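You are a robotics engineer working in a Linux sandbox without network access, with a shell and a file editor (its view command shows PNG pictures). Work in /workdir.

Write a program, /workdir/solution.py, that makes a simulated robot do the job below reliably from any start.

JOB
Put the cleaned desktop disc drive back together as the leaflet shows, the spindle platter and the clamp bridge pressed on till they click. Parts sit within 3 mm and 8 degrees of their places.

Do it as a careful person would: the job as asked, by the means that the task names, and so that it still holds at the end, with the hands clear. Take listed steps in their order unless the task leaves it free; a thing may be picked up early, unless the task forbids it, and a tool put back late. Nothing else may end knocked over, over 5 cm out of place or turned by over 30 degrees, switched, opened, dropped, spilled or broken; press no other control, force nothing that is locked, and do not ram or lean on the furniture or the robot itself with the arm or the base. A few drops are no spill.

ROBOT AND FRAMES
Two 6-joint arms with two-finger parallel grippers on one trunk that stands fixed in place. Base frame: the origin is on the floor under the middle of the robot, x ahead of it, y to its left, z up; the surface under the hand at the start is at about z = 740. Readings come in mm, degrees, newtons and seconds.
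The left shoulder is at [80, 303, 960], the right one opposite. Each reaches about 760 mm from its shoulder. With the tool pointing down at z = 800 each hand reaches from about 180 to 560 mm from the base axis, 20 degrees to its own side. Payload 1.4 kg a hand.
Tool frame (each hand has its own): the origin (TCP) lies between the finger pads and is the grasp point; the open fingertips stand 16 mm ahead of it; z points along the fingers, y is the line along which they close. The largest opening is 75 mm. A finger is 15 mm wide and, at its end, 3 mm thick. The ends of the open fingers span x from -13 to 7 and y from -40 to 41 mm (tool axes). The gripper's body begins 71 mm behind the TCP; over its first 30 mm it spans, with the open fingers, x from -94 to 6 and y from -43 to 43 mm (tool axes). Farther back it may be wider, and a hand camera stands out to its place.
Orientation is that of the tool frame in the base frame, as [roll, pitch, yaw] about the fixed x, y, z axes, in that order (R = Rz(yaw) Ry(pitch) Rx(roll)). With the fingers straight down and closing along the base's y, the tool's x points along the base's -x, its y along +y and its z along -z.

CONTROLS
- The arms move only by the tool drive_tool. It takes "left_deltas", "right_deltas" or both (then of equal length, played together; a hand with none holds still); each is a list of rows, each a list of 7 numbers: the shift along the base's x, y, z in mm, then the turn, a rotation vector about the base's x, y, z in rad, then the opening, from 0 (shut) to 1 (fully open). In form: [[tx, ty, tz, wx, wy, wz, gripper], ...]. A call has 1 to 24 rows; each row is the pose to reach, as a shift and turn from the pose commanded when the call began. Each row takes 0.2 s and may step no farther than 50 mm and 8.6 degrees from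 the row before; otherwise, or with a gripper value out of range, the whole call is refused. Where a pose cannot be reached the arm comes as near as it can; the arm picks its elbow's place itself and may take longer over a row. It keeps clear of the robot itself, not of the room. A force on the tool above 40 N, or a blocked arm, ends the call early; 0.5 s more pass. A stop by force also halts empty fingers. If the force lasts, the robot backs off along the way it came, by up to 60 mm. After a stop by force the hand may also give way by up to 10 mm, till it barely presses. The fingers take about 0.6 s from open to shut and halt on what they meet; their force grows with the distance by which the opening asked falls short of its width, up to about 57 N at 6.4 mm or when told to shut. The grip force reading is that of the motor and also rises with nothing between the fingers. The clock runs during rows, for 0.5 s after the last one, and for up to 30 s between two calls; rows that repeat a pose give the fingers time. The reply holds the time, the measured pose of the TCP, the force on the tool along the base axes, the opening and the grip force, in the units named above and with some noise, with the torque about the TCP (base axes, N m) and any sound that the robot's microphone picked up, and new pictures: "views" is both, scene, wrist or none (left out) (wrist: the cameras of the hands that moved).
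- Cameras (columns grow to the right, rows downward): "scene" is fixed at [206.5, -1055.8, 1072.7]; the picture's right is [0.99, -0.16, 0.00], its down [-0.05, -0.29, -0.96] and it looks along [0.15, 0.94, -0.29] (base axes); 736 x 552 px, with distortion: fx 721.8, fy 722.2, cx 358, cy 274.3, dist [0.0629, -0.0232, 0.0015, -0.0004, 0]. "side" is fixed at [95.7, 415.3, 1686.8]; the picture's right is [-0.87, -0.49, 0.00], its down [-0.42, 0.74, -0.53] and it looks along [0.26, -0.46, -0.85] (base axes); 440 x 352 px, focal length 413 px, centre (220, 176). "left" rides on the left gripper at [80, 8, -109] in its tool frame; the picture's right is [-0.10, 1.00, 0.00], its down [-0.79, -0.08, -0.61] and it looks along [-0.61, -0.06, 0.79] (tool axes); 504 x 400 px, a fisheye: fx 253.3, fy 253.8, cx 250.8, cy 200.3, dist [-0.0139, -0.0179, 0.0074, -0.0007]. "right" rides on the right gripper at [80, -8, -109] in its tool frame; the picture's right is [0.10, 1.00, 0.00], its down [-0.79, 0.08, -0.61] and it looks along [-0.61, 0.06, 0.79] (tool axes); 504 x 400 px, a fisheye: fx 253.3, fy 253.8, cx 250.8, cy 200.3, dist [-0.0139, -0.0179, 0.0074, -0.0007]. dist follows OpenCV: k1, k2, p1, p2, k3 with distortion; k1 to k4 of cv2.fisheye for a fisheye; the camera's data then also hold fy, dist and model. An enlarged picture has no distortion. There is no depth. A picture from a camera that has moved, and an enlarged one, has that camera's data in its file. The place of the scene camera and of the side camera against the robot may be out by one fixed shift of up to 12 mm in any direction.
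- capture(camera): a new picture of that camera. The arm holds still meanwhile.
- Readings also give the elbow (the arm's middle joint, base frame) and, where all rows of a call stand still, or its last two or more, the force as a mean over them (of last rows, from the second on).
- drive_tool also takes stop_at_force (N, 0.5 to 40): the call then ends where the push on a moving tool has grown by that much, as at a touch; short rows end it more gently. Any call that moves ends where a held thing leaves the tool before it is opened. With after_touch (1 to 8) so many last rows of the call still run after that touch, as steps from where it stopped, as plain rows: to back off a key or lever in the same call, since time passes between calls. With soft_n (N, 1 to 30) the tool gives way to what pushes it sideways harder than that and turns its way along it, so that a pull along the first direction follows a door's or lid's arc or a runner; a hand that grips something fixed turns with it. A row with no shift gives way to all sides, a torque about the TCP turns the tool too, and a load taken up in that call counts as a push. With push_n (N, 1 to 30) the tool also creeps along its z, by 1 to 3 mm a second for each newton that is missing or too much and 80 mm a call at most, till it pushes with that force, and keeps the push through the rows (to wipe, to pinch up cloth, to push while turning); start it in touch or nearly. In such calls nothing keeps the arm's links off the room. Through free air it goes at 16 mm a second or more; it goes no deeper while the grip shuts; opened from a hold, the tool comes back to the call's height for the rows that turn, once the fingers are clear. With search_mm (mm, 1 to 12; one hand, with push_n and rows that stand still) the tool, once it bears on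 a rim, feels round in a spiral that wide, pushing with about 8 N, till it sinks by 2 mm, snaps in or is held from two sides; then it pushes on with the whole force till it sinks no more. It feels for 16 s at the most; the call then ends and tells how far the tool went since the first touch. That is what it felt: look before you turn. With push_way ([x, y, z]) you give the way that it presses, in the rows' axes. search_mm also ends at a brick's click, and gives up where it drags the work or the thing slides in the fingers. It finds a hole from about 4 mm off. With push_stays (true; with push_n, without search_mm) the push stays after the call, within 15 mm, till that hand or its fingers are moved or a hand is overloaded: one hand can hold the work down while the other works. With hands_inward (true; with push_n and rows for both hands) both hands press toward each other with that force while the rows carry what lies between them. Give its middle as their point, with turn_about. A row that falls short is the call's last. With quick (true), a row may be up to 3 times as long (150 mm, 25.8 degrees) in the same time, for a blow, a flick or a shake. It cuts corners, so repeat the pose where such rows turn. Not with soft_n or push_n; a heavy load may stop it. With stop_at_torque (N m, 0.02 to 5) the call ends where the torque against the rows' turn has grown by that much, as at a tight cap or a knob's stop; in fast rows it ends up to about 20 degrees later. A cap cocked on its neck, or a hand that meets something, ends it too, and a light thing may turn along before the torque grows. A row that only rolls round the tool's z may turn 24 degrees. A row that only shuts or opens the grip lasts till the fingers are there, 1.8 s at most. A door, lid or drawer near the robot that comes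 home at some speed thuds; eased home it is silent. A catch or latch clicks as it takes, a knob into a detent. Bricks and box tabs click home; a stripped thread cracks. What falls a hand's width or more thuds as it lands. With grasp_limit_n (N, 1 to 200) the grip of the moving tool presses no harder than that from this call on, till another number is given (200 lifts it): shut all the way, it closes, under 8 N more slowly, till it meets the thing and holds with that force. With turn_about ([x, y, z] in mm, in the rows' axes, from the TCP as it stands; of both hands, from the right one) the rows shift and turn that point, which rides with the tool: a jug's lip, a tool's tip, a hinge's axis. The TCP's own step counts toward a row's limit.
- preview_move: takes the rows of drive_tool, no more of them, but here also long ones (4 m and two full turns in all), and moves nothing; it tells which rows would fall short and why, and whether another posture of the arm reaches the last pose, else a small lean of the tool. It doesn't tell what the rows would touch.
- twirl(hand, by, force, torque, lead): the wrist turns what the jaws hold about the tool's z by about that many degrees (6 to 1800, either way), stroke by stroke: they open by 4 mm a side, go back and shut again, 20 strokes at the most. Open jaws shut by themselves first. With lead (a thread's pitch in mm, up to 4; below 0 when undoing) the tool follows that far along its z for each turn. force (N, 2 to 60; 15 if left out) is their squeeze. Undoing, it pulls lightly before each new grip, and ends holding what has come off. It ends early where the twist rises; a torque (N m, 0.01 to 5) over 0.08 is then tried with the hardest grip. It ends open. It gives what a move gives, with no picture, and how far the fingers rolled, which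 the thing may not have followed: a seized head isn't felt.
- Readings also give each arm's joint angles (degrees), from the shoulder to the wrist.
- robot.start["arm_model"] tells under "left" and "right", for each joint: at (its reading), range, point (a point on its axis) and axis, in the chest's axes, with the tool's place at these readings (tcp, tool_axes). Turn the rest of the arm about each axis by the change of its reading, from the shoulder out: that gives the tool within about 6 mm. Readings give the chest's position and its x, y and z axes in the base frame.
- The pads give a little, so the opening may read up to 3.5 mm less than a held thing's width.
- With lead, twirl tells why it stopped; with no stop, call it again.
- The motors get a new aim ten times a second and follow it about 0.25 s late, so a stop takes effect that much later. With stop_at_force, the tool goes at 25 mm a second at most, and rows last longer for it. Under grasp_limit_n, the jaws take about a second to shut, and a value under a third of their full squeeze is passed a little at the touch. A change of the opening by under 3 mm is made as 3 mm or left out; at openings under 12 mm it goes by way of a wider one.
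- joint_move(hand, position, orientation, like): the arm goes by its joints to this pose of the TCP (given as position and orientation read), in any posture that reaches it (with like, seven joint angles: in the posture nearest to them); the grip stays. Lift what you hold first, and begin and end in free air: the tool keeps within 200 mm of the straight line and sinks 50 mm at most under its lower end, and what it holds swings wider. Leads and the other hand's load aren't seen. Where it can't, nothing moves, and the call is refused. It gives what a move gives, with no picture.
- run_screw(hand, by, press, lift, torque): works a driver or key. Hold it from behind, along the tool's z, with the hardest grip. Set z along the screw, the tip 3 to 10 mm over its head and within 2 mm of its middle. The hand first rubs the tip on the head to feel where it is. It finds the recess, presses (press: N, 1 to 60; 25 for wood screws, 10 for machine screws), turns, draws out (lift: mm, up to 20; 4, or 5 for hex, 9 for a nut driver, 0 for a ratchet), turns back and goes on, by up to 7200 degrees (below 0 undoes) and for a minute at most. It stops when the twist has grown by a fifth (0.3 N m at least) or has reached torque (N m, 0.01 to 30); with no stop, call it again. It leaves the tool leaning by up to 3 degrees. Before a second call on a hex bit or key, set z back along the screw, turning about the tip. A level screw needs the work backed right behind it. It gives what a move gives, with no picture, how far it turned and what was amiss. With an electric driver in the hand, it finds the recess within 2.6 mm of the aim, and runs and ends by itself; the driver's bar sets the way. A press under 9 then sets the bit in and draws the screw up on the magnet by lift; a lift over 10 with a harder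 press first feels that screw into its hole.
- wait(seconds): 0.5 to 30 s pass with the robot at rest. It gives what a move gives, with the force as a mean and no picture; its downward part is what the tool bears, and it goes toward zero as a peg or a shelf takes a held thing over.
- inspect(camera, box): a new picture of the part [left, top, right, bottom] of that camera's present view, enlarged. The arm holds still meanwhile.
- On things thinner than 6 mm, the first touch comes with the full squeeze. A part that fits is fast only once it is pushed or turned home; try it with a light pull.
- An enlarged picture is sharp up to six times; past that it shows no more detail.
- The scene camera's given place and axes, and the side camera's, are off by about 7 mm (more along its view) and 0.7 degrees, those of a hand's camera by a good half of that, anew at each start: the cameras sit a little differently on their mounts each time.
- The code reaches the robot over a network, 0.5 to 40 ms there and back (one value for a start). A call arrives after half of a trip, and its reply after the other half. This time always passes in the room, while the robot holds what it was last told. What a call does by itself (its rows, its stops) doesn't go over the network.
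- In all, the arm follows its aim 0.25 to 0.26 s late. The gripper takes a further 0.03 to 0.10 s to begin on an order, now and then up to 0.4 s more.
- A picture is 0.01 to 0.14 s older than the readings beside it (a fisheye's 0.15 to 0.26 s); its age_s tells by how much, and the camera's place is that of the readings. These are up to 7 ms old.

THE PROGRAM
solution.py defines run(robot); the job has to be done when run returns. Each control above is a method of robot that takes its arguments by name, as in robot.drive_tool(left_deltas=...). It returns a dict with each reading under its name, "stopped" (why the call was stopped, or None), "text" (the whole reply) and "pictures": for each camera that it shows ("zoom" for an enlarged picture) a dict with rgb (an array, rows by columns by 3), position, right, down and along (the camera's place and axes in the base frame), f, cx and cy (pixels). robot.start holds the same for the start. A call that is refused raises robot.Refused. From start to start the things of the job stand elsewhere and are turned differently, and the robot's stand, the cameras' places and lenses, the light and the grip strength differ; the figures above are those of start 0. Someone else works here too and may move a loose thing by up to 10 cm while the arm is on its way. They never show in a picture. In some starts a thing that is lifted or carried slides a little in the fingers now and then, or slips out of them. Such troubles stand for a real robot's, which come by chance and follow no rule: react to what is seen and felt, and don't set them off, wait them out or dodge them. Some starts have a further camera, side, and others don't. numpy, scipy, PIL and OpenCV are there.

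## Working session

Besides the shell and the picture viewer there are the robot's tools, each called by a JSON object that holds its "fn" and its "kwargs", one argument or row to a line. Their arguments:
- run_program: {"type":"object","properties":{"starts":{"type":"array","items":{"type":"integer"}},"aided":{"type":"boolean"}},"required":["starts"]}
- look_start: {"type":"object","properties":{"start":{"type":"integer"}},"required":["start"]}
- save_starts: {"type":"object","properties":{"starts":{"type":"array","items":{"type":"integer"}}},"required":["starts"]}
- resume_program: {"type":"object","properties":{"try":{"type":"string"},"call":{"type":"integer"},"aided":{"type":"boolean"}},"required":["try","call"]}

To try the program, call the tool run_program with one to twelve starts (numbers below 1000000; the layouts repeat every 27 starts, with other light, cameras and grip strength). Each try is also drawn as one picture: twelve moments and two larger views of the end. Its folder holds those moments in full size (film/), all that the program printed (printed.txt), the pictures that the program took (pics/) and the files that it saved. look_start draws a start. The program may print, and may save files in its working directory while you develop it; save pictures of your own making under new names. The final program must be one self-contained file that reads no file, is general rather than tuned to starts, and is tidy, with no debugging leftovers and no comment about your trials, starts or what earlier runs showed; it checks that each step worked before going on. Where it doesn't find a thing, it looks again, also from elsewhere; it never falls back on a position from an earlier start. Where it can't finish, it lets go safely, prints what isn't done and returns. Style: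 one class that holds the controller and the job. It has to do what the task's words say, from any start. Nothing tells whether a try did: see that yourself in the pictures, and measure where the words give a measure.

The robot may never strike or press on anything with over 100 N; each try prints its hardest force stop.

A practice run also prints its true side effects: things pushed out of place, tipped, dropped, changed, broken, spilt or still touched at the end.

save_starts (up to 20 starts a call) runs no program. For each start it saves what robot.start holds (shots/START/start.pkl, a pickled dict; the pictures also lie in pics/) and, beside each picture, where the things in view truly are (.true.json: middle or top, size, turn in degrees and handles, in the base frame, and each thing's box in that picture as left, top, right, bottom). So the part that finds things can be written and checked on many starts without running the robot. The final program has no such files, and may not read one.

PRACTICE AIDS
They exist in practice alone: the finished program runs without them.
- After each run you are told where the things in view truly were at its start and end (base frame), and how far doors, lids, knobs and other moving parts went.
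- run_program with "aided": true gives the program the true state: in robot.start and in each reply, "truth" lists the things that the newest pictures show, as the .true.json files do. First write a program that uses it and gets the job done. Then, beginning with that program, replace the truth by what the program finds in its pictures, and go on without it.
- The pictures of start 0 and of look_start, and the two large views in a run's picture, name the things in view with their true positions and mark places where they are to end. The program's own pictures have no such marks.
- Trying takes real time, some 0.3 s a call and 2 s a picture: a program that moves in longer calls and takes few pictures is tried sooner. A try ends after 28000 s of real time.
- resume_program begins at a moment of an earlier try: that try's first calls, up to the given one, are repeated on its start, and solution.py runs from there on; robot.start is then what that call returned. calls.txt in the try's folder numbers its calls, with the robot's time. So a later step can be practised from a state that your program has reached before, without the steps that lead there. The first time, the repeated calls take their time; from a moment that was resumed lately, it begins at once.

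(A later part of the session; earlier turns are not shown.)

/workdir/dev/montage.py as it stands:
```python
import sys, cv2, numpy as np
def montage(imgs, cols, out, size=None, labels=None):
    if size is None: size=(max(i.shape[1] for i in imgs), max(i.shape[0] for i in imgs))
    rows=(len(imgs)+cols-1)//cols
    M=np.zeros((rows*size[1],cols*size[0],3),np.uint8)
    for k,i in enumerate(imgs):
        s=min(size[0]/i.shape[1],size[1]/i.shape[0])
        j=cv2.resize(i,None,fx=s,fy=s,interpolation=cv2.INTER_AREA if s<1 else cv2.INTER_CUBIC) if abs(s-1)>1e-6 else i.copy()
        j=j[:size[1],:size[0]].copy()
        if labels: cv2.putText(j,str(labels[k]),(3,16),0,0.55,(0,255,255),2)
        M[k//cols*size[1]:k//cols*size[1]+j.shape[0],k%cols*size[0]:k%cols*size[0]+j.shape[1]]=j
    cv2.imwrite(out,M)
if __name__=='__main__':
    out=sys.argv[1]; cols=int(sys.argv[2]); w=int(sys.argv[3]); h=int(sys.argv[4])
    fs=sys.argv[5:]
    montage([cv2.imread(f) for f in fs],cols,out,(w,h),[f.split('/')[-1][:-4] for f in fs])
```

```bash
cd /workdir; cat src/j_handle.py src/k_job.py; cat dev/x9.py dev/debug.py dev/build.py
```

```text
    # ------------------------------------------------------------ taking and putting down

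    def lose(self, thing, why):
        thing.lost = True
        raise Setback(f'the {thing.kind.name} {why}')

    def sight(self, arm, thing, upset=ON_TABLE):
        """Look at a thing under the hand, from higher up if need be."""
        if not self.look(arm, thing, upset):
            self.rise(arm, 45)
            if not self.look(arm, thing, upset):
                self.lose(thing, 'is not where it should be')

    def pick(self, arm, thing, grasp):
        """Take a thing up."""
        def target(height):
            return shifted(self.where(thing) @ grasp.tool, UP * height)

        clear, arm.opening = thing.kind.body.high[2] - grasp.level + 4, grasp.opening
        self.travel(arm, target(clear + 20))
        self.sight(arm, thing)
        self.go(arm, [target(clear + 1)], pace=10)
        if not self.look(arm, thing):
            self.rise(arm, 20)
            self.sight(arm, thing)
        self.settle(arm, target(clear), 1.5)
        self.go(arm, [target(0.5)], pace=5, hold=1)
        self.settle(arm, target(0), 2)
        self.forget_play(arm)
        holder, taken_at = thing.holder, self.where(arm)
        self.attach(thing, arm)
        self.loosen(thing, grasp.upset)
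        self.set_fingers(arm, 0, thing.kind.squeeze)
        arm.load, arm.hold = thing, grasp
        if -4.5 - 2 * thing.kind.soft < arm.width - grasp.width < 4.5:
            self.rise(arm, 20, pace=6)
            if self.check_grip(arm):
                return
            self.go(arm, [taken_at], pace=5, touching=True)
        self.let_go(arm, holder, SLID)
        self.rise(arm, clear + 20)
        self.sight(arm, thing, SLID)
        raise Setback(f'the {thing.kind.name} was not gripped well')

    def check_grip(self, arm):
        """Measure how the held thing lies in the fingers, where it may slide or swivel; tells whether it showed."""
        thing = arm.load
        thing.body, pads = squashed(thing, arm.width), inverse(thing.pose) @ PADS
        slide = adjoint(pads) @ spread((1.2, 0.5, 1.2), (2, 7, 2)) @ adjoint(pads).T + spread((0, 0, 3), 0)
        view = self.zoom_on(arm, apply(self.where(thing), thing.body.points), 16)
        fits = [self.fit_item(arm, view, thing, slide, share=0.5)]
        if not fits[0] or fits[0].match < thing.kind.match + 0.05:
            fits += [self.fit_item(arm, view, thing, slide, pads @ turns_about(1, angle) @ inverse(pads))
                     for angle in np.radians([-24, -12, 12, 24])]
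        found = max(filter(None, fits), key=lambda each: each.match, default=None)
        if found and self.surprise(arm, thing, found) > 3.5:
            if found.match < thing.kind.match:
                return False
            self.loosen(thing, 3 * slide)
        if found:
            self.absorb(arm, thing, found)
        return bool(found)

    def tool_for(self, thing, goal, grasp):
        """Where the tool must be for the thing that it holds to be at its goal."""
        if thing.kind.turns is None:
            twist = grasp.tool[:3, :3] @ thing.pose[:3, :3]
            goal = goal @ pose(yaw=np.degrees(np.arctan2(twist[1, 0] - twist[0, 1], twist[0, 0] + twist[1, 1])))
        return goal @ inverse(thing.pose)

    def can_hold(self, arm, tool):
        """Whether a loaded arm reaches a pose of its tool, and its gripper has room there."""
        gaps = self.gaps(apply(tool, gripper_points(round(arm.width))), TIGHT, [arm.load])
        return np.isfinite(posture_cost(arm, np.array([tool, shifted(tool, UP * HOVER)]))).all() and gaps.min() > -1.5

    def let_go(self, arm, holder, upset):
        """Open the fingers a little and leave the held thing to a new holder."""
        thing, arm.load = arm.load, None
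        self.attach(thing, holder)
        self.loosen(thing, upset)
        thing.body = thing.kind.body
        self.set_fingers(arm, arm.width + 9)

    def set_down(self, arm, thing, goal, grasp):
        """Stand the held thing on the table, aslant if the arm cannot level it."""
        def target(height):
            tool = self.tool_for(thing, goal, grasp)
            if not self.can_hold(arm, tool):
                tool = goal @ grasp.tool
                lowest = apply(tool, np.vstack([apply(thing.pose, thing.body.points), gripper_points(round(arm.width))]))
                height += TABLE_Z - lowest[:, 2].min()
            return shifted(tool, UP * height)

        self.travel(arm, target(18 + thing.body.radius / 5))
        self.check_grip(arm)
        self.go(arm, [target(18), target(5)], pace=5, hold=1)
        self.go(arm, [target(-2)], pace=2.5, hold=1, touching=True)
        self.bear(arm, arm.motors, 1 + 3 * (thing is self.chassis))
        self.let_go(arm, None, 0 * ON_TABLE)
        thing.pose = levelled(thing.pose, TABLE_Z)
        self.doubt[thing.block[2:5], :] = self.doubt[:, thing.block[2:5]] = 0
        self.loosen(thing, ON_TABLE)
        self.rise(arm, thing.body.high[2] - grasp.level + 24)
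        self.sight(arm, thing)

    # ------------------------------------------------------------ fitting a part

    def marks(self):
        """The chassis and the parts last fitted that tell how it is turned."""
        return [self.chassis] + [step.part for step in self.steps if step.part and step.kind.turns][-2:]

    def look_at_seat(self, arm, step):
        """Measure the drive around a step's seat, by what shows best first; tells whether any of it showed."""
        around = apply(self.where(step.base) @ step.seat, [(x, y, 5) for x in (-50, 50) for y in (-50, 50)])
        view, fits = self.zoom_on(arm, around), []
        for mark in self.marks():
            carry = adjoint(inverse(self.where(mark)) @ self.where(self.chassis))
            found = self.fit_item(arm, view, mark, carry @ ON_TABLE @ carry.T)
            if found and found.support > 80:
                fits.append((mark, found))
        fits.sort(key=lambda pair: (0.6 - pair[1].match) * min(pair[1].support, 300))
        for rank, (mark, found) in enumerate(fits):
            if self.surprise(arm, mark, found) > 4:
                if found.match < 0.8:
                    continue
                self.loosen(*((mark, NUDGED) if rank else (self.chassis, ON_TABLE)))
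            self.absorb(arm, mark, found)
        return bool(fits)

    def learn_seat(self, arm, step, tool):
        """Look at a seat with the empty hand, for a part so wide that it will hide most of the drive."""
        for mark in self.marks()[1:]:
            self.loosen(mark, NUDGED)
        for height in (60, 25):
            self.travel(arm, shifted(tool, UP * height))
            if not self.look_at_seat(arm, step):
                self.lose(self.chassis, 'is not where it should be')

    def click_home(self, arm):
        """Press the held thing down harder and harder until it clicks."""
        rest = arm.motors
        for force in range(8, 30, 3):
            if self.clicked or not self.bear(arm, rest, force):
                break

    def glide(self, arm, tool):
        """Lower the tool past a pose in short steps that are each corrected sideways, until it is 3 mm below."""
        for height in (7, 5, 3, 1.3, -0.4, -2, -3.6, -3.6, -3.6):
            self.go(arm, [shifted(tool, UP * height)], pace=8, hold=1)
            print('  glide', self.where(arm)[:3, 3] - tool[:3, 3])
            if self.where(arm)[2, 3] < tool[2, 3] - 3:
                break

    def insert(self, arm, thing, step, turn, grasp):
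        """Bring the held thing over its seat and let it down, feeling around if it does not go in."""
        def goal():
            return self.where(step.base) @ step.seat @ turn

        def target(height, aside=0):
            return shifted(self.tool_for(thing, goal(), grasp), UP * height + aside)

        def height():
            self.check_grip(arm)
            self.look_at_seat(arm, step)
            print('  offset', step_between(goal(), self.where(thing)) * [1, 1, 1, 57, 57, 57], self.reply[arm.hand + '_wrist_force'])
            return self.where(thing)[2, 3] - goal()[2, 3]

        kind, entry, self.clicked = step.kind, step.kind.entry, False
        self.travel(arm, target(entry + 16 + thing.body.radius / 5))
        if not self.look_at_seat(arm, step):
            self.lose(self.chassis, 'is not where it should be')
        for aside in FEELERS @ pose(yaw=-np.degrees(arm.joints[0]))[:3, :3].T:
            if not (self.check_grip(arm) and self.can_hold(arm, target(0))):
                raise Setback(f'the {kind.name} has slid in the fingers')
            lead = aside + goal()[:3, :3] @ kind.lead
            self.go(arm, [target(entry + 12, lead), target(entry + 8, lead)], pace=6)
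            height()
            self.glide(arm, target(entry, lead))
            if height() < entry - 2:
                self.go(arm, [target(entry / 3, lead / 2), target(-2)], pace=3, touching=True)
                self.bear(arm, arm.motors, 3.5)
                if kind.clicks:
                    self.click_home(arm)
                self.bear(arm, arm.motors, 1)
                if self.clicked if kind.clicks else height() < kind.proud:
                    return
            self.go(arm, [shifted(self.where(arm), UP * (target(entry + 12)[2, 3] - self.where(arm)[2, 3]))], pace=4)
        raise Setback(f'the {kind.name} does not go in')

    def fit_part(self, arm, thing, step, goal, grasp):
        """Fit the held thing, let go of it and check that it has clicked home or is seen in its place."""
        turn = pose(yaw=yaw_of(inverse(self.where(step.base) @ step.seat) @ goal))
        self.insert(arm, thing, step, turn, grasp)
        self.let_go(arm, step.base, spread((1, 1, 2), 2))
        if step.kind.clicks:
            self.reset(thing, step.base, self.where(step.base) @ step.seat @ turn, NUDGED)
            step.part, thing.step = thing, step
        self.rise(arm, thing.body.high[2] - grasp.level + 22)
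        self.look_at_seat(arm, step)
        if not step.part:
            self.sight(arm, thing, spread((2, 2, 4), 4))
            miss = step_between(step.seat @ turn, thing.pose)
            print('  seated', thing.kind.name, miss * [1, 1, 1, 57, 57, 57])
            if np.linalg.norm(miss[:3]) > 2.8 or np.degrees(np.linalg.norm(miss[3:6 if thing.kind.turns else 5])) > 6:
                raise Setback(f'the {thing.kind.name} does not sit in its place')
            step.part, thing.step = thing, step

    # ------------------------------------------------------------ the job

    def carry_out(self, move):
        arm, thing = move.arm, move.thing
        self.call_on(arm)
        if arm.load is not thing:
            if move.step and thing.body.radius > 75:
                self.learn_seat(arm, move.step, move.goal @ move.give.tool)
            self.pick(arm, thing, move.take)
        if move.step:
            self.fit_part(arm, thing, move.step, move.goal, move.give)
        else:
            self.set_down(arm, thing, move.goal, move.give)

    def uncover(self, thing):
        """A transfer of a wide part that may be lying on a thing which is nowhere to be seen."""
        covers = [other for other in self.present() if other.holder is None and other.kind.rest
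                  and np.linalg.norm((other.pose - self.where(thing))[:2, 3]) < other.body.radius + 20]
        return self.set_aside(covers[0], self.footprint(covers[0], WIDE)) if covers else None

    def next_move(self, step):
        """The next transfer towards a step, after finding what it needs."""
        spares = [thing for thing in self.things if thing.kind is step.kind and not thing.step]
        if self.chassis.lost and not self.search(self.chassis, 12):
            return None
        for arm in self.arms:
            if arm.load:
                return self.set_aside(arm.load, False)
        if all(thing.lost for thing in spares) and not self.search(spares[0], 3):
            move = self.uncover(spares[0])
            if move or not self.search(spares[0], 12):
                return move
        move = None if self.sited else self.site_move()
        self.sited = move is None
        return move or self.step_move(step)

    def recover(self, lost_before):
        """After a setback, lift the hands clear and look for whatever has just gone missing."""
        for arm in self.arms:
            if self.where(arm)[2, 3] < TABLE_Z + 70:
                self.go(arm, [shifted(self.where(arm), UP * 35)], pace=8, touching=True)
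        for thing in self.things:
            if thing.lost and thing not in lost_before:
                self.sited &= thing is not self.chassis
                self.attach(thing, None)
                self.search(thing, 5)

    def complete(self, step):
        """Work at a step until it is done or nothing more can be tried; tells whether it is done."""
        setbacks, lost_before, move = 0, None, None
        for _ in range(30):
            try:
                if lost_before is not None:
                    self.recover(lost_before)
                lost_before, move = [thing for thing in self.things if thing.lost], None
                move = self.next_move(step)
                if move is None:
                    self.sited = False
                    raise Setback(f'there is no way to go on with the {step.kind.name}')
                self.carry_out(move)
                lost_before = None
            except (Setback, self.robot.Refused) as setback:
                print(f'Setback: {setback}.')
                setbacks += 1 if move else 3
                if move:
                    move.thing.tried[int(move.arm.side < 0)] += [0.7 * (grasp.tilt == move.take.tilt)
                                                                 for grasp in move.thing.kind.grasps]
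            if step.part or setbacks > 7:
                break
        return bool(step.part)

    def withdraw(self):
        """Put down whatever is still held, and take the hands away."""
        for arm in self.arms:
            with contextlib.suppress(Setback, self.robot.Refused):
                move = arm.load and self.set_aside(arm.load, False)
                if move:
                    self.carry_out(move)
            with contextlib.suppress(Setback, self.robot.Refused):
                self.park(arm)

    def build(self):
        self.survey()
        for step in self.steps:
            if not self.complete(step):
                break
        self.withdraw()
        left = [step.kind.name for step in self.steps if not step.part]
        print('Not fitted: ' + ', '.join(left) + '.' if left else 'The drive is assembled.')


def run(robot):
    DriveAssembly(robot).build()
def show(m): return '%s %s%d w%d'%(m.thing.kind.name,m.arm.hand[0].upper(),m.take.tilt,m.take.width)+(' SEAT' if m.step else ' >(%d,%d,%d)'%(*m.goal[:2,3],yaw_of(m.goal)))+' [%.1f]'%m.cost
class Abort(BaseException): pass
def print(*a):
    if str(a[0]).startswith(('Setback','Not fit','The drive')):
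        say('f%03d'%Debug.count,str(a[0])[:110])
        Job.setbacks+=1
        if Job.setbacks>Job.most or 'does not go in' in a[0]: raise Abort()
    else: log(*a)
import io
class _P(pickle.Pickler):
    def persistent_id(s,o): return 'Thing' if o is Thing else o.name if type(o) is Record and hasattr(o,'reliefs') else None
class _U(pickle.Unpickler):
    def persistent_load(s,p): return Thing if p=='Thing' else s.kinds[p]
class Job(Debug):
    moves=0; feels=0; setbacks=0; most=6
    def dump_state(self):
        with open('state%d.pkl'%Job.calls,'wb') as f: _P(f).dump({k:v for k,v in self.__dict__.items() if k not in('robot','reply','shots','kinds')})
    def load_state(self,path):
        u=_U(open(path,'rb')); u.kinds=self.kinds; self.__dict__.update(u.load())
        for t in self.things: t.body=t.kind.body
    def next_move(self,step):
        if STATES: self.dump_state()
        return super().next_move(step)
    def carry_out(self,m):
        Job.moves+=1; log('==',show(m),'t=%.0f real %.0f call %d'%(self.reply['t'],time.time()-Debug.t0,Job.calls)); super().carry_out(m)
    def survey(self):
        super().survey(); self.draw_map(); log('lost',[t.kind.name for t in self.things if t.lost],'off',self.versus_truth())
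    def pick(self,arm,th,g):
        super().pick(arm,th,g); log('  picked w %.1f F %.1f'%(arm.width,self.reply[arm.hand+'_grasp_force']),fmt(step_between(inverse(g.tool),th.pose)))
    def check_grip(self,arm):
        th=arm.load; b=th.pose; r=super().check_grip(arm); e=step_between(b,th.pose)
        if np.degrees(np.linalg.norm(e[3:5]))>4 or np.linalg.norm(e[:3])>3: log('  SLID',th.kind.name,fmt(e))
        return r
    def let_go(self,arm,holder,upset):
        if 'left the tool' in self.reply['text']: log('  SLIP',arm.load.kind.name,'at',self.where(arm.load)[:3,3])
        super().let_go(arm,holder,upset)
    def bear(self,arm,rest,force):
        r=super().bear(arm,rest,force); log('  bear',force,self.reply[arm.hand+'_wrist_force'],self.where(arm)[:3,3]-tool_at(arm,rest)[:3,3]); return r
    def glide(self,arm,tool):
        Job.feels+=1; super().glide(arm,tool)
    def set_fingers(self,arm,opening,force=200):
        super().set_fingers(arm,opening,force)
        if opening==0: log('  shut w %.1f F %.1f'%(arm.width,self.reply[arm.hand+'_grasp_force']))
class Counting:
    def __init__(s,r): s.r=r
    def __getattr__(s,n):
        a=getattr(s.r,n)
        if n in('drive_tool','inspect','capture','wait'):
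            def f(**k): Job.calls+=1; return a(**k)
            return f
        return a
STATES=True
def run(robot):
    j=Job(Counting(robot))
    try: j.build()
    except Abort: pass
    finally: j.dump(); say('moves',Job.moves,'plunges',Job.feels,'real %.0f cpu %.0f'%(time.time()-Debug.t0,time.process_time()))
import time, pickle
np.set_printoptions(precision=1,suppress=True,linewidth=190)
NAMES={'drive chassis':'chassis','controller board':'board','rubber damper':'damper','motor deck':'deck','laser pickup':'pickup','large gear':'white gear','small gear':'red gear','medium gear':'yellow gear','disc loader':'loader','clamp disc':'clamp','spindle platter':'platter','clamp bridge':'bridge'}
def truth_pose(t):
    zc=t['centre'][2]-t['size'][2]/2 if t['tilt'] else t['foot_top_z'][0]
    return pose([t['centre'][0],t['centre'][1],zc],yaw=t['yaw'])
def fmt(e): return '%s %s'%(e[:3],np.degrees(e[3:]))
_LOG=[]
def log(*a):
    if not _LOG: _LOG.append(open('log.txt','w'))
    _print(*a,file=_LOG[0],flush=True)
_print=print
def say(*a): log(*a); _print(*a)

_fit=fit; _last=[None]
def fit(*a,**k):
    _last[0]=_fit(*a,**k); return _last[0]
class Debug(DriveAssembly):
    count=0; verbose=True; log=[]; t0=time.time(); save=True; calls=0
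    def fit_item(self,arm,view,item,*a,**k):
        expected,slope=self.sighting(arm,item)
        r=super().fit_item(arm,view,item,*a,**k); f=_last[0]; name='fingers' if item is arm else item.kind.name
        self.show(arm,view,name,f,'none' if not f else 'm=%.2f n=%d s=%.1f %s%s'%(f.match,f.support,self.surprise(arm,item,f),fmt(step_between(expected,f.place)),'' if r else ' REJECT'))
        if f and Debug.keep: Debug.log.append(dict(n=Debug.count,hand=arm.hand,name=name,joints=arm.joints,place=f.place,information=f.information,match=f.match,expected=expected,f=view.f,centre=view.centre,held=getattr(item,'holder',None) is arm,scene=[(t.kind.name,inverse(self.camera(arm))@self.where(t)) for t in self.things if t is not item and not t.lost],tool=inverse(self.camera(arm))@self.where(arm),width=arm.width,jpg=cv2.imencode('.jpg',view.image[...,::-1].astype(np.uint8),[1,95])[1]))
        return r
    keep=False
    def show(self,arm,view,name,f,text):
        Debug.count+=1
        if Debug.save:
            im=(255*(view.image[...,::-1]/255)**.75).astype(np.uint8).copy()
            if f:
                for p,m,w in zip(project(view,apply(f.place,f.edges.points)),f.miss,f.weight):
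                    cv2.circle(im,tuple(np.rint(p*16).astype(int)),14,(0,255,0) if abs(m)<1 and w>0.05*f.weight.max() else (0,0,255),-1,cv2.LINE_AA,4)
            cv2.imwrite('f%03d_%s.jpg'%(Debug.count,name.replace(' ','')),im,[1,85])
        if self.verbose: log('   f%03d %s %s'%(Debug.count,arm.hand[0],name),text)
    def note(self,arm,view,thing,f):
        self.show(arm,view,thing.kind.name,f,'spot none' if not f else 'spot %s m=%.2f n=%d at %s'%('NEW' if thing.lost else 's=%.1f'%self.surprise(arm,thing,f),f.match,f.support,(self.camera(arm)@f.place)[:3,3]))
    entries=[]
    def enter(self,arm,thing,f):
        Debug.entries.append((arm.hand,arm.joints,self.things.index(thing),dict(place=f.place,information=f.information,pull=f.pull,bias=f.bias,match=f.match))); super().enter(arm,thing,f)
    def absorb(self,arm,item,f):
        if item is arm: Debug.entries.append((arm.hand,arm.joints,-1,dict(place=f.place,information=f.information,pull=f.pull,bias=f.bias,match=f.match)))
        super().absorb(arm,item,f)
    def versus_truth(self):
        out=[]
        for t in self.robot.start.get('truth',[]):
            if t['name'] in NAMES:
                c=[x for x in self.named(NAMES[t['name']]) if not x.lost]; T=truth_pose(t)
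                x=min(c,key=lambda x:np.linalg.norm(self.where(x)[:2,3]-T[:2,3]),default=None)
                if x is None: out.append(NAMES[t['name']]+' LOST'); continue
                d=self.where(x)[:3,3]-T[:3,3]; dy=(yaw_of(self.where(x))-t['yaw']+90*len(x.kind.turns or 'ab'))%180-90*len(x.kind.turns or 'ab') if 0 else ((yaw_of(self.where(x))-t['yaw']+180/len(x.kind.turns))%(360/len(x.kind.turns))-180/len(x.kind.turns) if x.kind.turns else 0)
                log('  truth',x.kind.name,d,'%.1f'%dy,'tilt %.1f/%s'%(tilt_of(self.where(x)),t['tilt']))
                if np.abs(d).max()>20 or abs(d[2])>4 or abs(dy)>4: out.append('%s %s %.0f'%(x.kind.name,d,dy))
        return out[:3]
    def send(self,arm,readings,*a,**k):
        r=super().send(arm,readings,*a,**k)
        extra=[l for l in self.reply['text'].split('\n') if not l.startswith(('left_','right_','chest','t:','left joints allow','right joints allow','stops so far','stopped in'))]
        if extra or not r: log('   !',self.reply['stopped'],extra)
        return r
    def from_truth(self,truth=None):
        for t in truth or self.robot.start['truth']:
            if t['name'] in NAMES:
                x=next(x for x in self.named(NAMES[t['name']]) if x.lost); x.lost=False
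                self.reset(x,None,truth_pose(t),spread((.5,.5,.3),(.3,.3,.5)) if not t['tilt'] else spread(3,6))
    def draw_map(self,name='map.png'):
        I=np.zeros((*self.bare.shape,3),np.uint8); I[self.bare]=(150,120,85); I[...,2]=np.maximum(I[...,2],np.minimum(255,(self.tall>0)*(100+self.tall/2)))
        for t in self.present(): I[self.footprint(t,TIGHT)]=t.kind.body.colours[0 if t.kind.name not in ('chassis',) and 'gear' not in t.kind.name else 1][::-1]
        cv2.imwrite(name,I[::-1,::-1])
    def state(self):
        return pickle.dumps({k:v for k,v in self.__dict__.items() if k not in('robot','reply')})
    def named(self,name): return [t for t in self.things if t.kind.name==name]
    def dump(self):
        if Debug.keep: pickle.dump(Debug.log,open('fits.pkl','wb'))
import sys,glob
src=''.join(open(f).read() for f in sorted(glob.glob('/workdir/src/[a-z]_*.py')))
for extra in sys.argv[1:]: src+='\n\n'+open('/workdir/dev/'+extra+'.py').read()
open('/workdir/solution.py','w').write(src); compile(src,'solution.py','exec'); print(len(src.splitlines()),'lines')
```

```bash
cd /workdir; cat dev/l.sh dev/m.sh; cat dev/x12.py; grep -n -A42 'SEAT' runs/032_start12/log.txt | cut -c1-170 | sed -n 1,70p
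```

```text
#!/bin/bash
# l.sh RUN_startS : events only
grep -n -E "^==|picked|   !|Setback|seated|offset|SLI" /workdir/runs/$1/log.txt | cut -c1-${2:-150}
#!/bin/bash
# m.sh run cols size n1 n2 ...
d=$(ls -d /workdir/runs/$1_start* 2>/dev/null | head -1); [ -d /workdir/runs/$1 ] && d=/workdir/runs/$1; c=$2; s=$3; shift 3; fs=""
for n in "$@"; do fs="$fs $(ls $d/f$(printf %03d $n)_*.jpg)"; done
python3 /workdir/dev/montage.py /workdir/view/a.png $c $s $s $fs
class Soft(Job):
    step=None
    def off(self,tag,arm):
        if arm.load and self.step: log('     ~',tag,step_between(self.where(self.step.base)@self.step.seat,self.where(arm.load))[:3],np.round(np.degrees(arm.motors)*100).astype(int),np.round(np.degrees(arm.joints-arm.motors)*100).astype(int)[[0,4]],arm.errors[PLAY][:3])
    def send(self,arm,*a,**k):
        r=super().send(arm,*a,**k); self.off('send',arm); return r
    def zoom(self,arm,box):
        r=super().zoom(arm,box); self.off('zoom',arm); return r
    def absorb(self,arm,item,f):
        super().absorb(arm,item,f); self.off('absorb',arm)
STATES=False
def run(robot):
    j=Soft(Counting(robot)); j.from_truth(); j.bare[:]=True; j.sited=True
    for arm in j.arms: j.look_at_fingers(arm)
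    for step in j.steps[1:5]:
        f0=Job.feels; j.step=step
        try:
            for k in range(3):
                m=j.step_move(step); j.carry_out(m)
                if step.part: break
            say('ok plunges',Job.feels-f0)
        except Setback as e:
            say('SETBACK',e); break
3:== damper R28 w13 SEAT [2.5] t=0 real 3 call 2
4-   f003 r damper m=0.98 n=88 s=0.8 [ 0.5 -2.4 -0.1] [ 0.7 -1.2 -1. ]
5-   f004 r damper m=0.92 n=192 s=0.8 [ 0.1 -0.1 -0.5] [-0.6 -0.3  0.3]
6-  shut w 9.4 F 12.7
7-     ~ send [340.  -90.3  17.1] [ 1484  3069 11675   395  9128   -41] [ 4 -4] [-0.1  0.1 -0.2]
8-     ~ zoom [339.9 -90.5  17.1] [ 1478  3066 11679   396  9117   -55] [10  4] [-0.1  0.1 -0.2]
9-   f005 r damper m=0.74 n=165 s=2.4 [-0.4  0.4  2.6] [ 1.2 -2.7  1.1]
10-     ~ absorb [340.1 -90.   18. ] [ 1478  3066 11679   396  9117   -55] [10  4] [0.3 0.2 0.1]
11-  picked w 9.4 F 12.4 [ 0.6 -0.8  0.7] [ 0.2 -0.2  0.1]
12-     ~ send [-1.7 -2.3 34.5] [-2540  5513  6697  2940  8900  -386] [15  4] [0.3 0.2 0.1]
13-     ~ zoom [-1.7 -1.9 34.6] [-2534  5519  6686  2947  8899  -383] [9 4] [0. 0. 0.]
14-   f006 r chassis m=0.95 n=773 s=1.2 [ 0.7  1.6 -0.9] [-0.5  0.2  1.8]
15-     ~ absorb [-0.7 -2.4 35.8] [-2534  5519  6686  2947  8899  -383] [9 4] [ 0.3 -0.1 -0.3]
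16-     ~ zoom [-0.7 -2.4 35.8] [-2534  5519  6686  2947  8899  -383] [9 4] [ 0.3 -0.1 -0.3]
17-   f007 r damper m=0.76 n=163 s=1.0 [-0.9  1.2  1. ] [ 1.2 -2.7  0.2]
18-     ~ absorb [-0.7 -2.5 35.9] [-2534  5519  6686  2947  8899  -383] [9 4] [ 0.3 -0.1 -0.3]
19-     ~ send [ 2.7  2.8 26.1] [-2439  5686  6598  2865  9009  -148] [-15   0] [ 0.3 -0.1 -0.3]
20-     ~ zoom [ 3.2  3.  26. ] [-2433  5686  6600  2861  9013  -152] [-15  -3] [ 0.3 -0.  -0.3]
21-   f008 r damper m=0.78 n=164 s=0.9 [-1.1  1.3  1. ] [ 0.9 -2.3  0.8]
22-     ~ absorb [ 3.2  3.  26. ] [-2433  5686  6600  2861  9013  -152] [-15  -3] [ 0.3 -0.1 -0.3]
23-     ~ zoom [ 3.2  3.  26. ] [-2433  5686  6600  2861  9013  -152] [-15  -3] [ 0.3 -0.1 -0.3]
24-   f009 r chassis m=0.94 n=832 s=1.1 [-0.5 -0.5 -0.3] [-0.1  0.   0.1]
25-     ~ absorb [ 3.8  3.5 26.3] [-2433  5686  6600  2861  9013  -152] [-15  -3] [ 0.2 -0.5 -0.4]
26-  offset [  3.8   3.5  26.3   0.1  -0.1 156.5] [-0.6, -0.3, 0.6]
27-     ~ send [ 1.4 -0.4 24.2] [-2508  5636  6753  2750  8985  -174] [15  4] [ 0.2 -0.5 -0.4]
28-  glide [-0.5 -1.4  6.5]
29-     ~ send [-0.6 -1.3 22.6] [-2528  5681  6693  2794  9001  -183] [15 -4] [ 0.2 -0.5 -0.4]
30-  glide [-1.2  0.7  5. ]
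31-     ~ send [ 0.9 -0.2 19.2] [-2479  5721  6697  2750  9006  -175] [-15  -4] [ 0.2 -0.5 -0.4]
32-  glide [-0.2 -0.9  1.5]
33-     ~ send [ 0.8  0.6 19.8] [-2509  5726  6677  2756  8986  -175] [15  4] [ 0.2 -0.5 -0.4]
34-  glide [ 0.6 -0.8  2.1]
35-     ~ send [-0.8  0.7 19. ] [-2512  5733  6689  2715  9028  -169] [15 -4] [ 0.2 -0.5 -0.4]
36-  glide [0.7 0.7 1.3]
37-     ~ send [ 0.  -0.  14.2] [-2514  5803  6653  2732  8995  -197] [15  4] [ 0.2 -0.5 -0.4]
38-  glide [ 0.1 -0.  -3.5]
39-     ~ zoom [ 0.2 -0.3 13.9] [-2508  5796  6674  2718  8997  -193] [9 2] [ 0.2 -0.4 -0.3]
40-   f010 r damper m=0.82 n=162 s=1.0 [-0.8  1.   0.9] [ 0.7 -2.5 -0.5]
41-     ~ absorb [ 0.2 -0.4 14. ] [-2508  5796  6674  2718  8997  -193] [9 2] [ 0.2 -0.4 -0.3]
42-     ~ zoom [ 0.2 -0.4 14. ] [-2508  5796  6674  2718  8997  -193] [9 2] [ 0.2 -0.4 -0.3]
43-   f011 r chassis m=0.96 n=792 s=0.2 [-0.1 -0.  -0. ] [-0.  0.  0.]
44-     ~ absorb [ 0.3 -0.4 14. ] [-2508  5796  6674  2718  8997  -193] [9 2] [ 0.2 -0.5 -0.3]
45-  offset [  0.3  -0.4  14.    0.2   0.4 156.6] [-1.0, -0.8, 0.7]
--
62:== damper R-10 w13 SEAT [1.2] t=38 real 39 call 35
63-   f016 r damper m=0.94 n=169 s=1.5 [-4.3  1.2  1.1] [ 0.2  0.6 -0. ]
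64-   f017 r damper m=0.94 n=194 s=0.7 [0.3 0.6 0.2] [ 0.   0.2 -0. ]
65-  shut w 10.0 F 8.6
66-     ~ send [ 239.4 -240.    17.2] [ 1656  3307 11402  4248  9116   262] [1 4] [-0.6  0.1 -0. ]
67-     ~ zoom [ 239.5 -240.4   17.5] [ 1647  3307 11397  4262  9108   250] [10  4] [-0.5  0.1 -0. ]
68-   f018 r damper m=0.81 n=168 s=1.8 [-2.1  0.8  1.3] [-0.3 -1.1  0.2]
69-     ~ absorb [ 240.  -241.1   17.2] [ 1647  3307 11397  4262  9108   250] [10  4] [-0.9  0.2 -0.3]
70-  picked w 10.0 F 9.0 [ 0.  -0.1  0.6] [-0.2 -0.4 -0.2]
71-     ~ send [19.4 -4.7 47.7] [-2295  5976  5594  6177  8221  9970] [-15  -4] [-0.9  0.2 -0.3]
72-     ~ send [-1.5  1.  35.9] [-2516  6213  5429  6030  8156 10565] [15  4] [-0.9  0.2 -0.3]
73-     ~ zoom [-1.6  3.3 36.4] [-2510  6240  5364  6053  8162 10575] [ 9 -1] [-0.  0. -0.]
74-   f019 r chassis m=0.87 n=636 s=1.5 [-0.3  3.  -1.4] [ 0.4 -0.4  0.1]
75-     ~ absorb [-1.   0.5 37.1] [-2510  6240  5364  6053  8162 10575] [ 9 -1] [-0.4  1.  -0.7]
76-     ~ zoom [-1.   0.5 37.2] [-2510  6239  5363  6055  8162 10575] [ 9 -1] [-0.4  1.  -0.7]
77-   f020 r damper m=0.84 n=166 s=0.7 [-0.7  0.5  2.2] [-0.3 -0.6  1.3]
78-     ~ absorb [-1.   0.5 37.3] [-2510  6239  5363  6055  8162 10575] [ 9 -1] [-0.4  1.  -0.7]
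79-     ~ send [ 0.9 -3.7 22.8] [-2516  6239  5707  5742  8153 10593] [ 7 -4] [-0.4  1.  -0.7]
80-     ~ zoom [ 0.  -1.9 23. ] [-2512  6275  5629  5770  8154 10594] [ 3 -4] [-0.4  0.9 -0.6]
81-   f021 r damper m=0.84 n=166 s=0.6 [-0.7  0.5  2.3] [ 0.2 -0.6  0.2]
82-     ~ absorb [ 0.  -1.9 23.1] [-2512  6275  5629  5770  8154 10594] [ 3 -4] [-0.4  0.9 -0.6]
83-     ~ zoom [ 0.  -1.9 23.1] [-2512  6275  5630  5769  8154 10594] [ 3 -4] [-0.4  0.9 -0.6]
84-   f022 r chassis m=0.85 n=606 s=1.3 [-0.6  0.3  0.8] [ 0.  -0.1  0. ]
85-     ~ absorb [ 0.6 -2.2 22.3] [-2512  6275  5630  5769  8154 10594] [ 3 -4] [-0.2  1.4 -0.1]
86-  offset [  0.6  -2.2  22.3  -0.4  -0.  -95.5] [-0.4, 0.2, 1.2]
87-     ~ send [ 1.  -1.8 24.1] [-2529  6289  5567  5832  8111 10580] [15  4] [-0.2  1.4 -0.1]
```

```bash
cd /workdir; grep -n -A150 '== bridge.*SEAT' runs/029_start35/log.txt | grep -v '  glide' | cut -c1-150 | head -130
```

```text
720:== bridge L0 w40 SEAT [1.8] t=782 real 1249 call 763
721-   f440 l chassis m=0.95 n=129 s=1.2 [-0.7 -0.7 -0.2] [-0.4  0.1 -0.1]
722-   f441 l pickup m=0.91 n=149 s=1.8 [-1.4 -0.3 -2.6] [-1.  -0.  -0.2]
723-   f442 l loader m=0.78 n=550 s=0.9 [-0.7  0.1 -0.4] [ 0.1 -0.2 -0.3]
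724-   f443 l chassis m=0.96 n=160 s=4.1 [-1.8 -0.  -2.1] [0.2 1.2 0. ]
725-   f444 l pickup m=0.91 n=141 s=1.4 [-1.4  0.2 -1.8] [-0.5  0.1  0. ]
726-   f445 l loader m=0.78 n=535 s=0.9 [-0.7 -0.4 -0.5] [ 0.   0.  -0.1]
727-   f446 l bridge m=0.92 n=314 s=2.0 [-1.7  1.1  3.6] [0.7 0.9 0.9]
728-   f447 l bridge m=0.90 n=368 s=1.2 [ 0.4 -0.6  0.2] [-0.   0.2 -0.1]
729-  shut w 39.3 F 54.3
730-   f448 l bridge m=0.88 n=336 s=1.0 [0.7 0.2 0.3] [-0.3 -0.1 -0.2]
731-  picked w 39.3 F 53.5 [ 0.3  0.  -1. ] [-0.3  0.2 -0.1]
732-   f449 l chassis m=0.83 n=66 s=2.0 [ 0.5 -0.8 -1.3] [-0.4  0.6  0.3]
733-   f450 l pickup m=0.95 n=133 s=1.8 [ 0.  -0.4 -2.7] [-0.8  0.3  0.4]
734-   f451 l loader m=0.81 n=267 s=1.1 [ 1.  -0.8 -0.4] [-0.4 -0.1  0.2]
735-   f452 l bridge m=0.88 n=316 s=0.7 [-0.  -0.   0.2] [-0.   0.1 -0. ]
736-   f453 l bridge m=0.89 n=309 s=0.3 [ 0.   0.  -0.1] [ 0.1 -0.1 -0. ]
737-   f454 l chassis m=0.83 n=77 s=8.7 [ 1.7  2.2 -1.2] [-0.2  0.8  2.7]
738-   f455 l pickup m=0.96 n=129 s=1.4 [ 0.1  0.  -1.7] [0.1 0.  0.1]
739-   f456 l loader m=0.79 n=301 s=1.8 [ 1.2 -0.4 -0.5] [-0.1  0.   0.3]
740-  offset [-1.8  1.5 14.8 -0.3  0.2 -0. ] [-0.5, -0.2, -1.0]
750-   f457 l bridge m=0.89 n=314 s=0.3 [ 0. -0. -0.] [-0.1  0.   0. ]
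751-   f458 l chassis m=0.89 n=130 s=7.1 [-2.4  1.  -2.8] [0.5 1.8 0.3]
752-   f459 l pickup m=0.97 n=138 s=1.7 [-1.3  0.3 -1. ] [ 0.2 -0.  -0.3]
753-   f460 l loader m=0.81 n=309 s=1.5 [-0.8  0.  -0.5] [-0.1  0.1  0. ]
754-  offset [-1.6  3.5 10.   0.4  1.7 -0.4] [0.6, 0.2, 6.6]
755-   f461 l bridge m=0.90 n=314 s=0.4 [ 0.  -0.  -0.1] [-0. -0. -0.]
756-   f462 l bridge m=0.92 n=308 s=0.4 [ 0.  -0.  -0.1] [ 0.1 -0.  -0. ]
757-   f463 l chassis m=0.86 n=72 s=7.9 [ 1.6  1.6 -1.8] [1.2 1.1 1.9]
758-   f464 l pickup m=0.95 n=129 s=1.6 [ 0.5  0.1 -0.4] [ 0.5 -0.7 -0.3]
759-   f465 l loader m=0.79 n=315 s=3.9 [ 1.4 -0.6  1.4] [-0.3 -1.2 -0.1]
760-  offset [-0.9  1.1 11.1 -0.4 -0.8  0.3] [0.6, -0.8, -1.3]
770-   f466 l bridge m=0.90 n=315 s=3.5 [-0.   0.   0.1] [-0.1  0.9  0.1]
771-   f467 l chassis m=0.84 n=111 s=6.4 [-0.5  1.4 -2.5] [-0.2  1.   1. ]
772-   f468 l pickup m=0.96 n=130 s=1.6 [-0.4  0.1 -1.4] [ 0.2 -0.4 -0.4]
773-   f469 l loader m=0.82 n=315 s=1.7 [-0.1 -0.1 -1. ] [-0.  -0.3 -0.1]
774-  offset [-0.5  4.6 10.  -0.2  1.9 -0.8] [-1.2, 0.7, 8.4]
775-   f470 l bridge m=0.90 n=314 s=0.6 [-0.   0.  -0.1] [ 0.3 -0.1  0. ]
776-   f471 l bridge m=0.89 n=308 s=0.4 [-0.  -0.  -0.1] [ 0.2 -0.   0. ]
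777-   f472 l chassis m=0.77 n=110 s=6.0 [-0.   1.8 -1.8] [-1.1  1.2  1. ]
778-   f473 l pickup m=0.95 n=132 s=2.2 [ 0.4 -0.8  0.3] [ 0.6 -0.7 -0.7]
779-   f474 l loader m=0.80 n=330 s=4.1 [ 0.7 -1.3  1.3] [ 0.2 -1.1 -0.8]
780-  offset [-1.2  1.3 11.2  0.3 -0.6  0.1] [0.4, -1.3, 0.4]
790-   f475 l bridge m=0.88 n=306 s=0.3 [-0.  0.  0.] [0.1 0.1 0. ]
791-   f476 l chassis m=0.85 n=96 s=6.0 [ 0.5  2.  -1.3] [-0.8  0.9  1.2]
792-   f477 l pickup m=0.95 n=131 s=1.7 [ 0.6 -0.3  0.3] [ 0.4 -0.6 -0.5]
793-   f478 l loader m=0.79 n=325 s=3.3 [ 0.9 -0.6  1. ] [-0.1 -1.  -0.5]
794-  offset [ 0.3  3.2  6.4 -0.7  0.6 -1.1] [-0.9, -1.2, 5.0]
795-   f479 l bridge m=0.88 n=306 s=0.2 [-0. -0. -0.] [0.1 0.  0. ]
796-   f480 l bridge m=0.90 n=309 s=0.3 [-0. -0. -0.] [ 0.   0.1 -0. ]
797-   f481 l chassis m=0.89 n=39 s=7.9 [ 5.9  0.9 -1.8] [-0.7 -0.8 -0.6]
798-   f482 l pickup m=0.97 n=127 s=3.9 [ 0.3 -2.3  1.1] [ 0.8 -0.8 -1.2]
799-   f483 l loader m=0.76 n=316 s=6.3 [ 0.3 -2.6  1.7] [ 0.6 -1.5 -1.2]
800-  offset [-4.6 -1.4 13.9 -0.4 -0.   0.7] [0.1, -1.0, -1.3]
810-   f484 l bridge m=0.88 n=303 s=16.9 [-0.3  0.1  0.3] [0.2 4.3 0. ]
811-  SLID bridge [-0.3  0.1  0.3] [0.2 4.3 0. ]
812-   f485 l chassis m=0.80 n=153 s=6.4 [-2.7  0.5 -1.2] [ 1.5 -1.1 -1.2]
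813-   f486 l pickup m=0.96 n=128 s=2.5 [-0.7 -0.3  0.1] [ 0.6 -0.5 -0.8]
814-   f487 l loader m=0.78 n=317 s=4.0 [-0.7 -0.6  0.4] [ 0.4 -0.9 -0.9]
815-  offset [-7.6  1.4  7.5  1.4  3.7  1.3] [-2.6, -0.4, 9.3]
816-   f488 l bridge m=0.87 n=323 s=0.4 [-0. -0.  0.] [ 0.   0.1 -0. ]
817-   f489 l bridge m=0.88 n=328 s=0.7 [-0.  -0.   0.1] [-0.2  0.2 -0. ]
818-   f490 l chassis m=0.71 n=156 s=3.9 [-2.2  0.6 -0.6] [ 0.7 -0.8 -0.6]
819-   f491 l pickup m=0.94 n=122 s=0.9 [ 0.6 -0.4  0.6] [-0.3  0.1 -0.2]
820-   f492 l loader m=0.81 n=309 s=2.5 [ 1.  -0.4  1.1] [-0.7  0.3 -0. ]
821-  offset [-1.7  6.3 11.   0.5  0.4 -0.2] [0.6, 1.0, 0.5]
831-   f493 l bridge m=0.86 n=324 s=6.6 [-0.2 -0.   0.1] [ 0.1  1.8 -0.1]
832-   f494 l chassis m=0.69 n=117 s=4.4 [ 2.4 -1.1  1.2] [ 0.2 -0.7 -0. ] REJECT
833-   f495 l pickup m=0.95 n=101 s=2.7 [ 1.1  0.2 -1.1] [ 0.  -0.3 -0.1]
834-   f496 l loader m=0.80 n=307 s=3.4 [ 1.6  0.1 -1.1] [-0.1 -0.1  0.1]
835-  offset [ 2.9  4.5  9.8  0.6  1.5 -0.4] [-0.8, 0.0, 9.7]
836-   f497 l bridge m=0.89 n=326 s=0.2 [ 0. -0. -0.] [-0. -0. -0.]
837-   f498 l bridge m=0.92 n=327 s=5.7 [-0.1  0.   0.1] [-0.1  1.6 -0.1]
838-   f499 l chassis m=0.64 n=115 s=4.5 [ 1.  -0.9  1.8] [-0.1 -1.1 -0.4] REJECT
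839-   f500 l pickup m=0.95 n=117 s=1.2 [-0.  -0.6  0.4] [ 0.2 -0.3 -0.2]
840-   f501 l loader m=0.80 n=338 s=1.7 [ 0.7 -0.9  0.7] [-0.1 -0.2 -0.1]
841-  offset [-1.2  0.7  8.7 -0.5  1.   0.2] [0.9, -1.7, -0.5]
851-   f502 l bridge m=0.91 n=334 s=0.3 [-0. -0.  0.] [ 0.2  0.  -0. ]
852-   f503 l chassis m=0.79 n=131 s=8.0 [ 1.2 -1.5  2.1] [-0.3 -1.8 -0.6]
853-   f504 l pickup m=0.96 n=112 s=1.7 [-0.9 -0.4 -0.4] [ 0.1 -0.2 -0.2]
854-   f505 l loader m=0.81 n=339 s=1.9 [-0.4 -0.8 -0.3] [-0.2 -0.2 -0.1]
855-  offset [-0.5  0.5  5.3 -0.5  0.1 -0.3] [-0.2, 0.2, 3.8]
856-   f506 l bridge m=0.92 n=344 s=0.5 [-0.1  0.   0.1] [ 0.   0.1 -0. ]
857-   f507 l bridge m=0.88 n=344 s=0.3 [-0.  -0.   0.1] [0. 0. 0.]
858-   f508 l chassis m=0.70 n=109 s=3.6 [ 1.3 -0.2  0.3] [ 0.5 -1.1 -0.4]
859-   f509 l pickup m=0.93 n=105 s=0.8 [ 0.1  0.1 -0.7] [ 0.1 -0.2 -0.2]
860-   f510 l loader m=0.82 n=313 s=1.6 [ 1.  -0.2  0.2] [-0.3 -0.2 -0.1]
861-  offset [-0.7  3.9 14.6  0.6 -0.   0.2] [0.3, -1.5, -0.8]
```

```bash
cd /workdir; export OMP_NUM_THREADS=1 OPENBLAS_NUM_THREADS=1; sed -n '740,755p;760,775p' runs/029_start35/log.txt | cut -c1-120; sed -n '861,900p' runs/029_start35/log.txt | cut -c1-130; dev/m.sh 029_start35 3 504 443 445 454 456 458 460
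```

```text
  offset [-1.8  1.5 14.8 -0.3  0.2 -0. ] [-0.5, -0.2, -1.0]
  glide [ 0.1 -0.1  7.1]
  glide [ 0.2 -0.3  5.3]
  glide [-0.2  1.   2.3]
  glide [ 0.  -0.2  1.7]
  glide [ 0.9 -0.3  1.3]
  glide [ 0.7 -0.1  1.1]
  glide [ 0.8 -0.2  0.9]
  glide [ 0.8 -0.1  0.8]
  glide [ 0.7 -0.1  0.7]
   f457 l bridge m=0.89 n=314 s=0.3 [ 0. -0. -0.] [-0.1  0.   0. ]
   f458 l chassis m=0.89 n=130 s=7.1 [-2.4  1.  -2.8] [0.5 1.8 0.3]
   f459 l pickup m=0.97 n=138 s=1.7 [-1.3  0.3 -1. ] [ 0.2 -0.  -0.3]
   f460 l loader m=0.81 n=309 s=1.5 [-0.8  0.  -0.5] [-0.1  0.1  0. ]
  offset [-1.6  3.5 10.   0.4  1.7 -0.4] [0.6, 0.2, 6.6]
   f461 l bridge m=0.90 n=314 s=0.4 [ 0.  -0.  -0.1] [-0. -0. -0.]
  offset [-0.9  1.1 11.1 -0.4 -0.8  0.3] [0.6, -0.8, -1.3]
  glide [-1.6  0.2  4.6]
  glide [-0.3 -0.6  4. ]
  glide [ 1.2 -0.4  3.1]
  glide [ 0.8 -0.3  2.9]
  glide [ 1.  -0.5  2.5]
  glide [ 1.  -0.4  1.7]
  glide [ 1.  -0.4  1.1]
  glide [ 1.  -0.4  1.1]
  glide [ 1.  -0.5  1. ]
   f466 l bridge m=0.90 n=315 s=3.5 [-0.   0.   0.1] [-0.1  0.9  0.1]
   f467 l chassis m=0.84 n=111 s=6.4 [-0.5  1.4 -2.5] [-0.2  1.   1. ]
   f468 l pickup m=0.96 n=130 s=1.6 [-0.4  0.1 -1.4] [ 0.2 -0.4 -0.4]
   f469 l loader m=0.82 n=315 s=1.7 [-0.1 -0.1 -1. ] [-0.  -0.3 -0.1]
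  offset [-0.5  4.6 10.  -0.2  1.9 -0.8] [-1.2, 0.7, 8.4]
   f470 l bridge m=0.90 n=314 s=0.6 [-0.   0.  -0.1] [ 0.3 -0.1  0. ]
  offset [-0.7  3.9 14.6  0.6 -0.   0.2] [0.3, -1.5, -0.8]
  glide [ 0.2 -0.6  5.8]
  glide [1.1 0.4 4.1]
  glide [ 1.6 -0.4  4.2]
  glide [ 1.6 -0.3  3.8]
  glide [ 1.1 -0.4  2.5]
  glide [ 1.1 -0.5  2.4]
  glide [ 1.1 -0.6  2. ]
  glide [ 1.1 -0.5  2. ]
  glide [ 1.1 -0.5  1.9]
   f511 l bridge m=0.90 n=340 s=5.3 [-0.1 -0.   0.1] [-0.1  1.3 -0. ]
   f512 l chassis m=0.79 n=103 s=5.1 [ 0.7 -1.1  1.4] [ 0.1 -1.1 -0.6]
   f513 l pickup m=0.96 n=115 s=2.2 [-1.3  0.2 -1.3] [-0.  -0.5 -0.6]
   f514 l loader m=0.81 n=330 s=2.3 [-0.9 -0.1 -1.1] [ 0.   0.  -0.3]
  offset [-3.5  1.9  9.7  0.3  1.4  0. ] [-0.9, 1.4, 9.8]
   f515 l bridge m=0.89 n=346 s=0.2 [ 0. -0. -0.] [ 0.1 -0.  -0. ]
   f516 l bridge m=0.89 n=344 s=0.1 [ 0. -0. -0.] [ 0. -0.  0.]
   f517 l chassis m=0.78 n=144 s=6.7 [ 0.5 -0.6  2.5] [-0.3 -1.3 -1. ]
   f518 l pickup m=0.95 n=125 s=1.9 [-1.4  0.4  0.1] [ 0.2 -0.1 -0.4]
   f519 l loader m=0.79 n=350 s=1.8 [-0.7  0.1  0.7] [-0.1 -0.1 -0.2]
  offset [ 0.4  0.3  8.8  0.2  0.1 -0.6] [1.2, -0.6, -0.5]
  glide [1.1 0.3 1.9]
  glide [1.  0.3 3.1]
  glide [ 0.9 -0.1  2.8]
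  glide [ 1.1 -0.1  1.8]
  glide [ 0.7  0.4 -1.7]
  glide [ 1.   0.  -1.3]
  glide [ 0.9 -0.1 -1.8]
  glide [ 0.6 -0.3 -2.4]
  glide [ 0.9 -0.1 -2.2]
   f520 l bridge m=0.90 n=344 s=0.3 [-0.  0.  0.] [0.  0.1 0. ]
   f521 l chassis m=0.64 n=86 s=12.0 [ 3.2  3.3 -2. ] [-1.5 -0.5  0.6] REJECT
   f522 l pickup m=0.94 n=101 s=1.4 [ 0.4  0.1 -0.6] [ 0.  -0.3 -0.1]
   f523 l loader m=0.81 n=345 s=2.3 [ 1.1 -0.2 -0.3] [-0.1 -0.   0.1]
  offset [ 0.1  0.5  5.   0.2  0.2 -0.3] [0.1, 0.3, 2.6]
  bear 3.5 [0.6, -0.9, 4.6] [-0.4 -0.1  0.3]
  bear 8 [-0.4, -0.4, 10.8] [-0.2  0.4 -0.6]
  bear 11 [0.0, 0.3, 12.4] [-0.3  0.5 -1. ]
  bear 14 [0.0, -0.7, 16.4] [-0.4  0.6 -1.2]
  bear 17 [1.1, -1.0, 19.6] [-0.5  0.7 -1.5]
```

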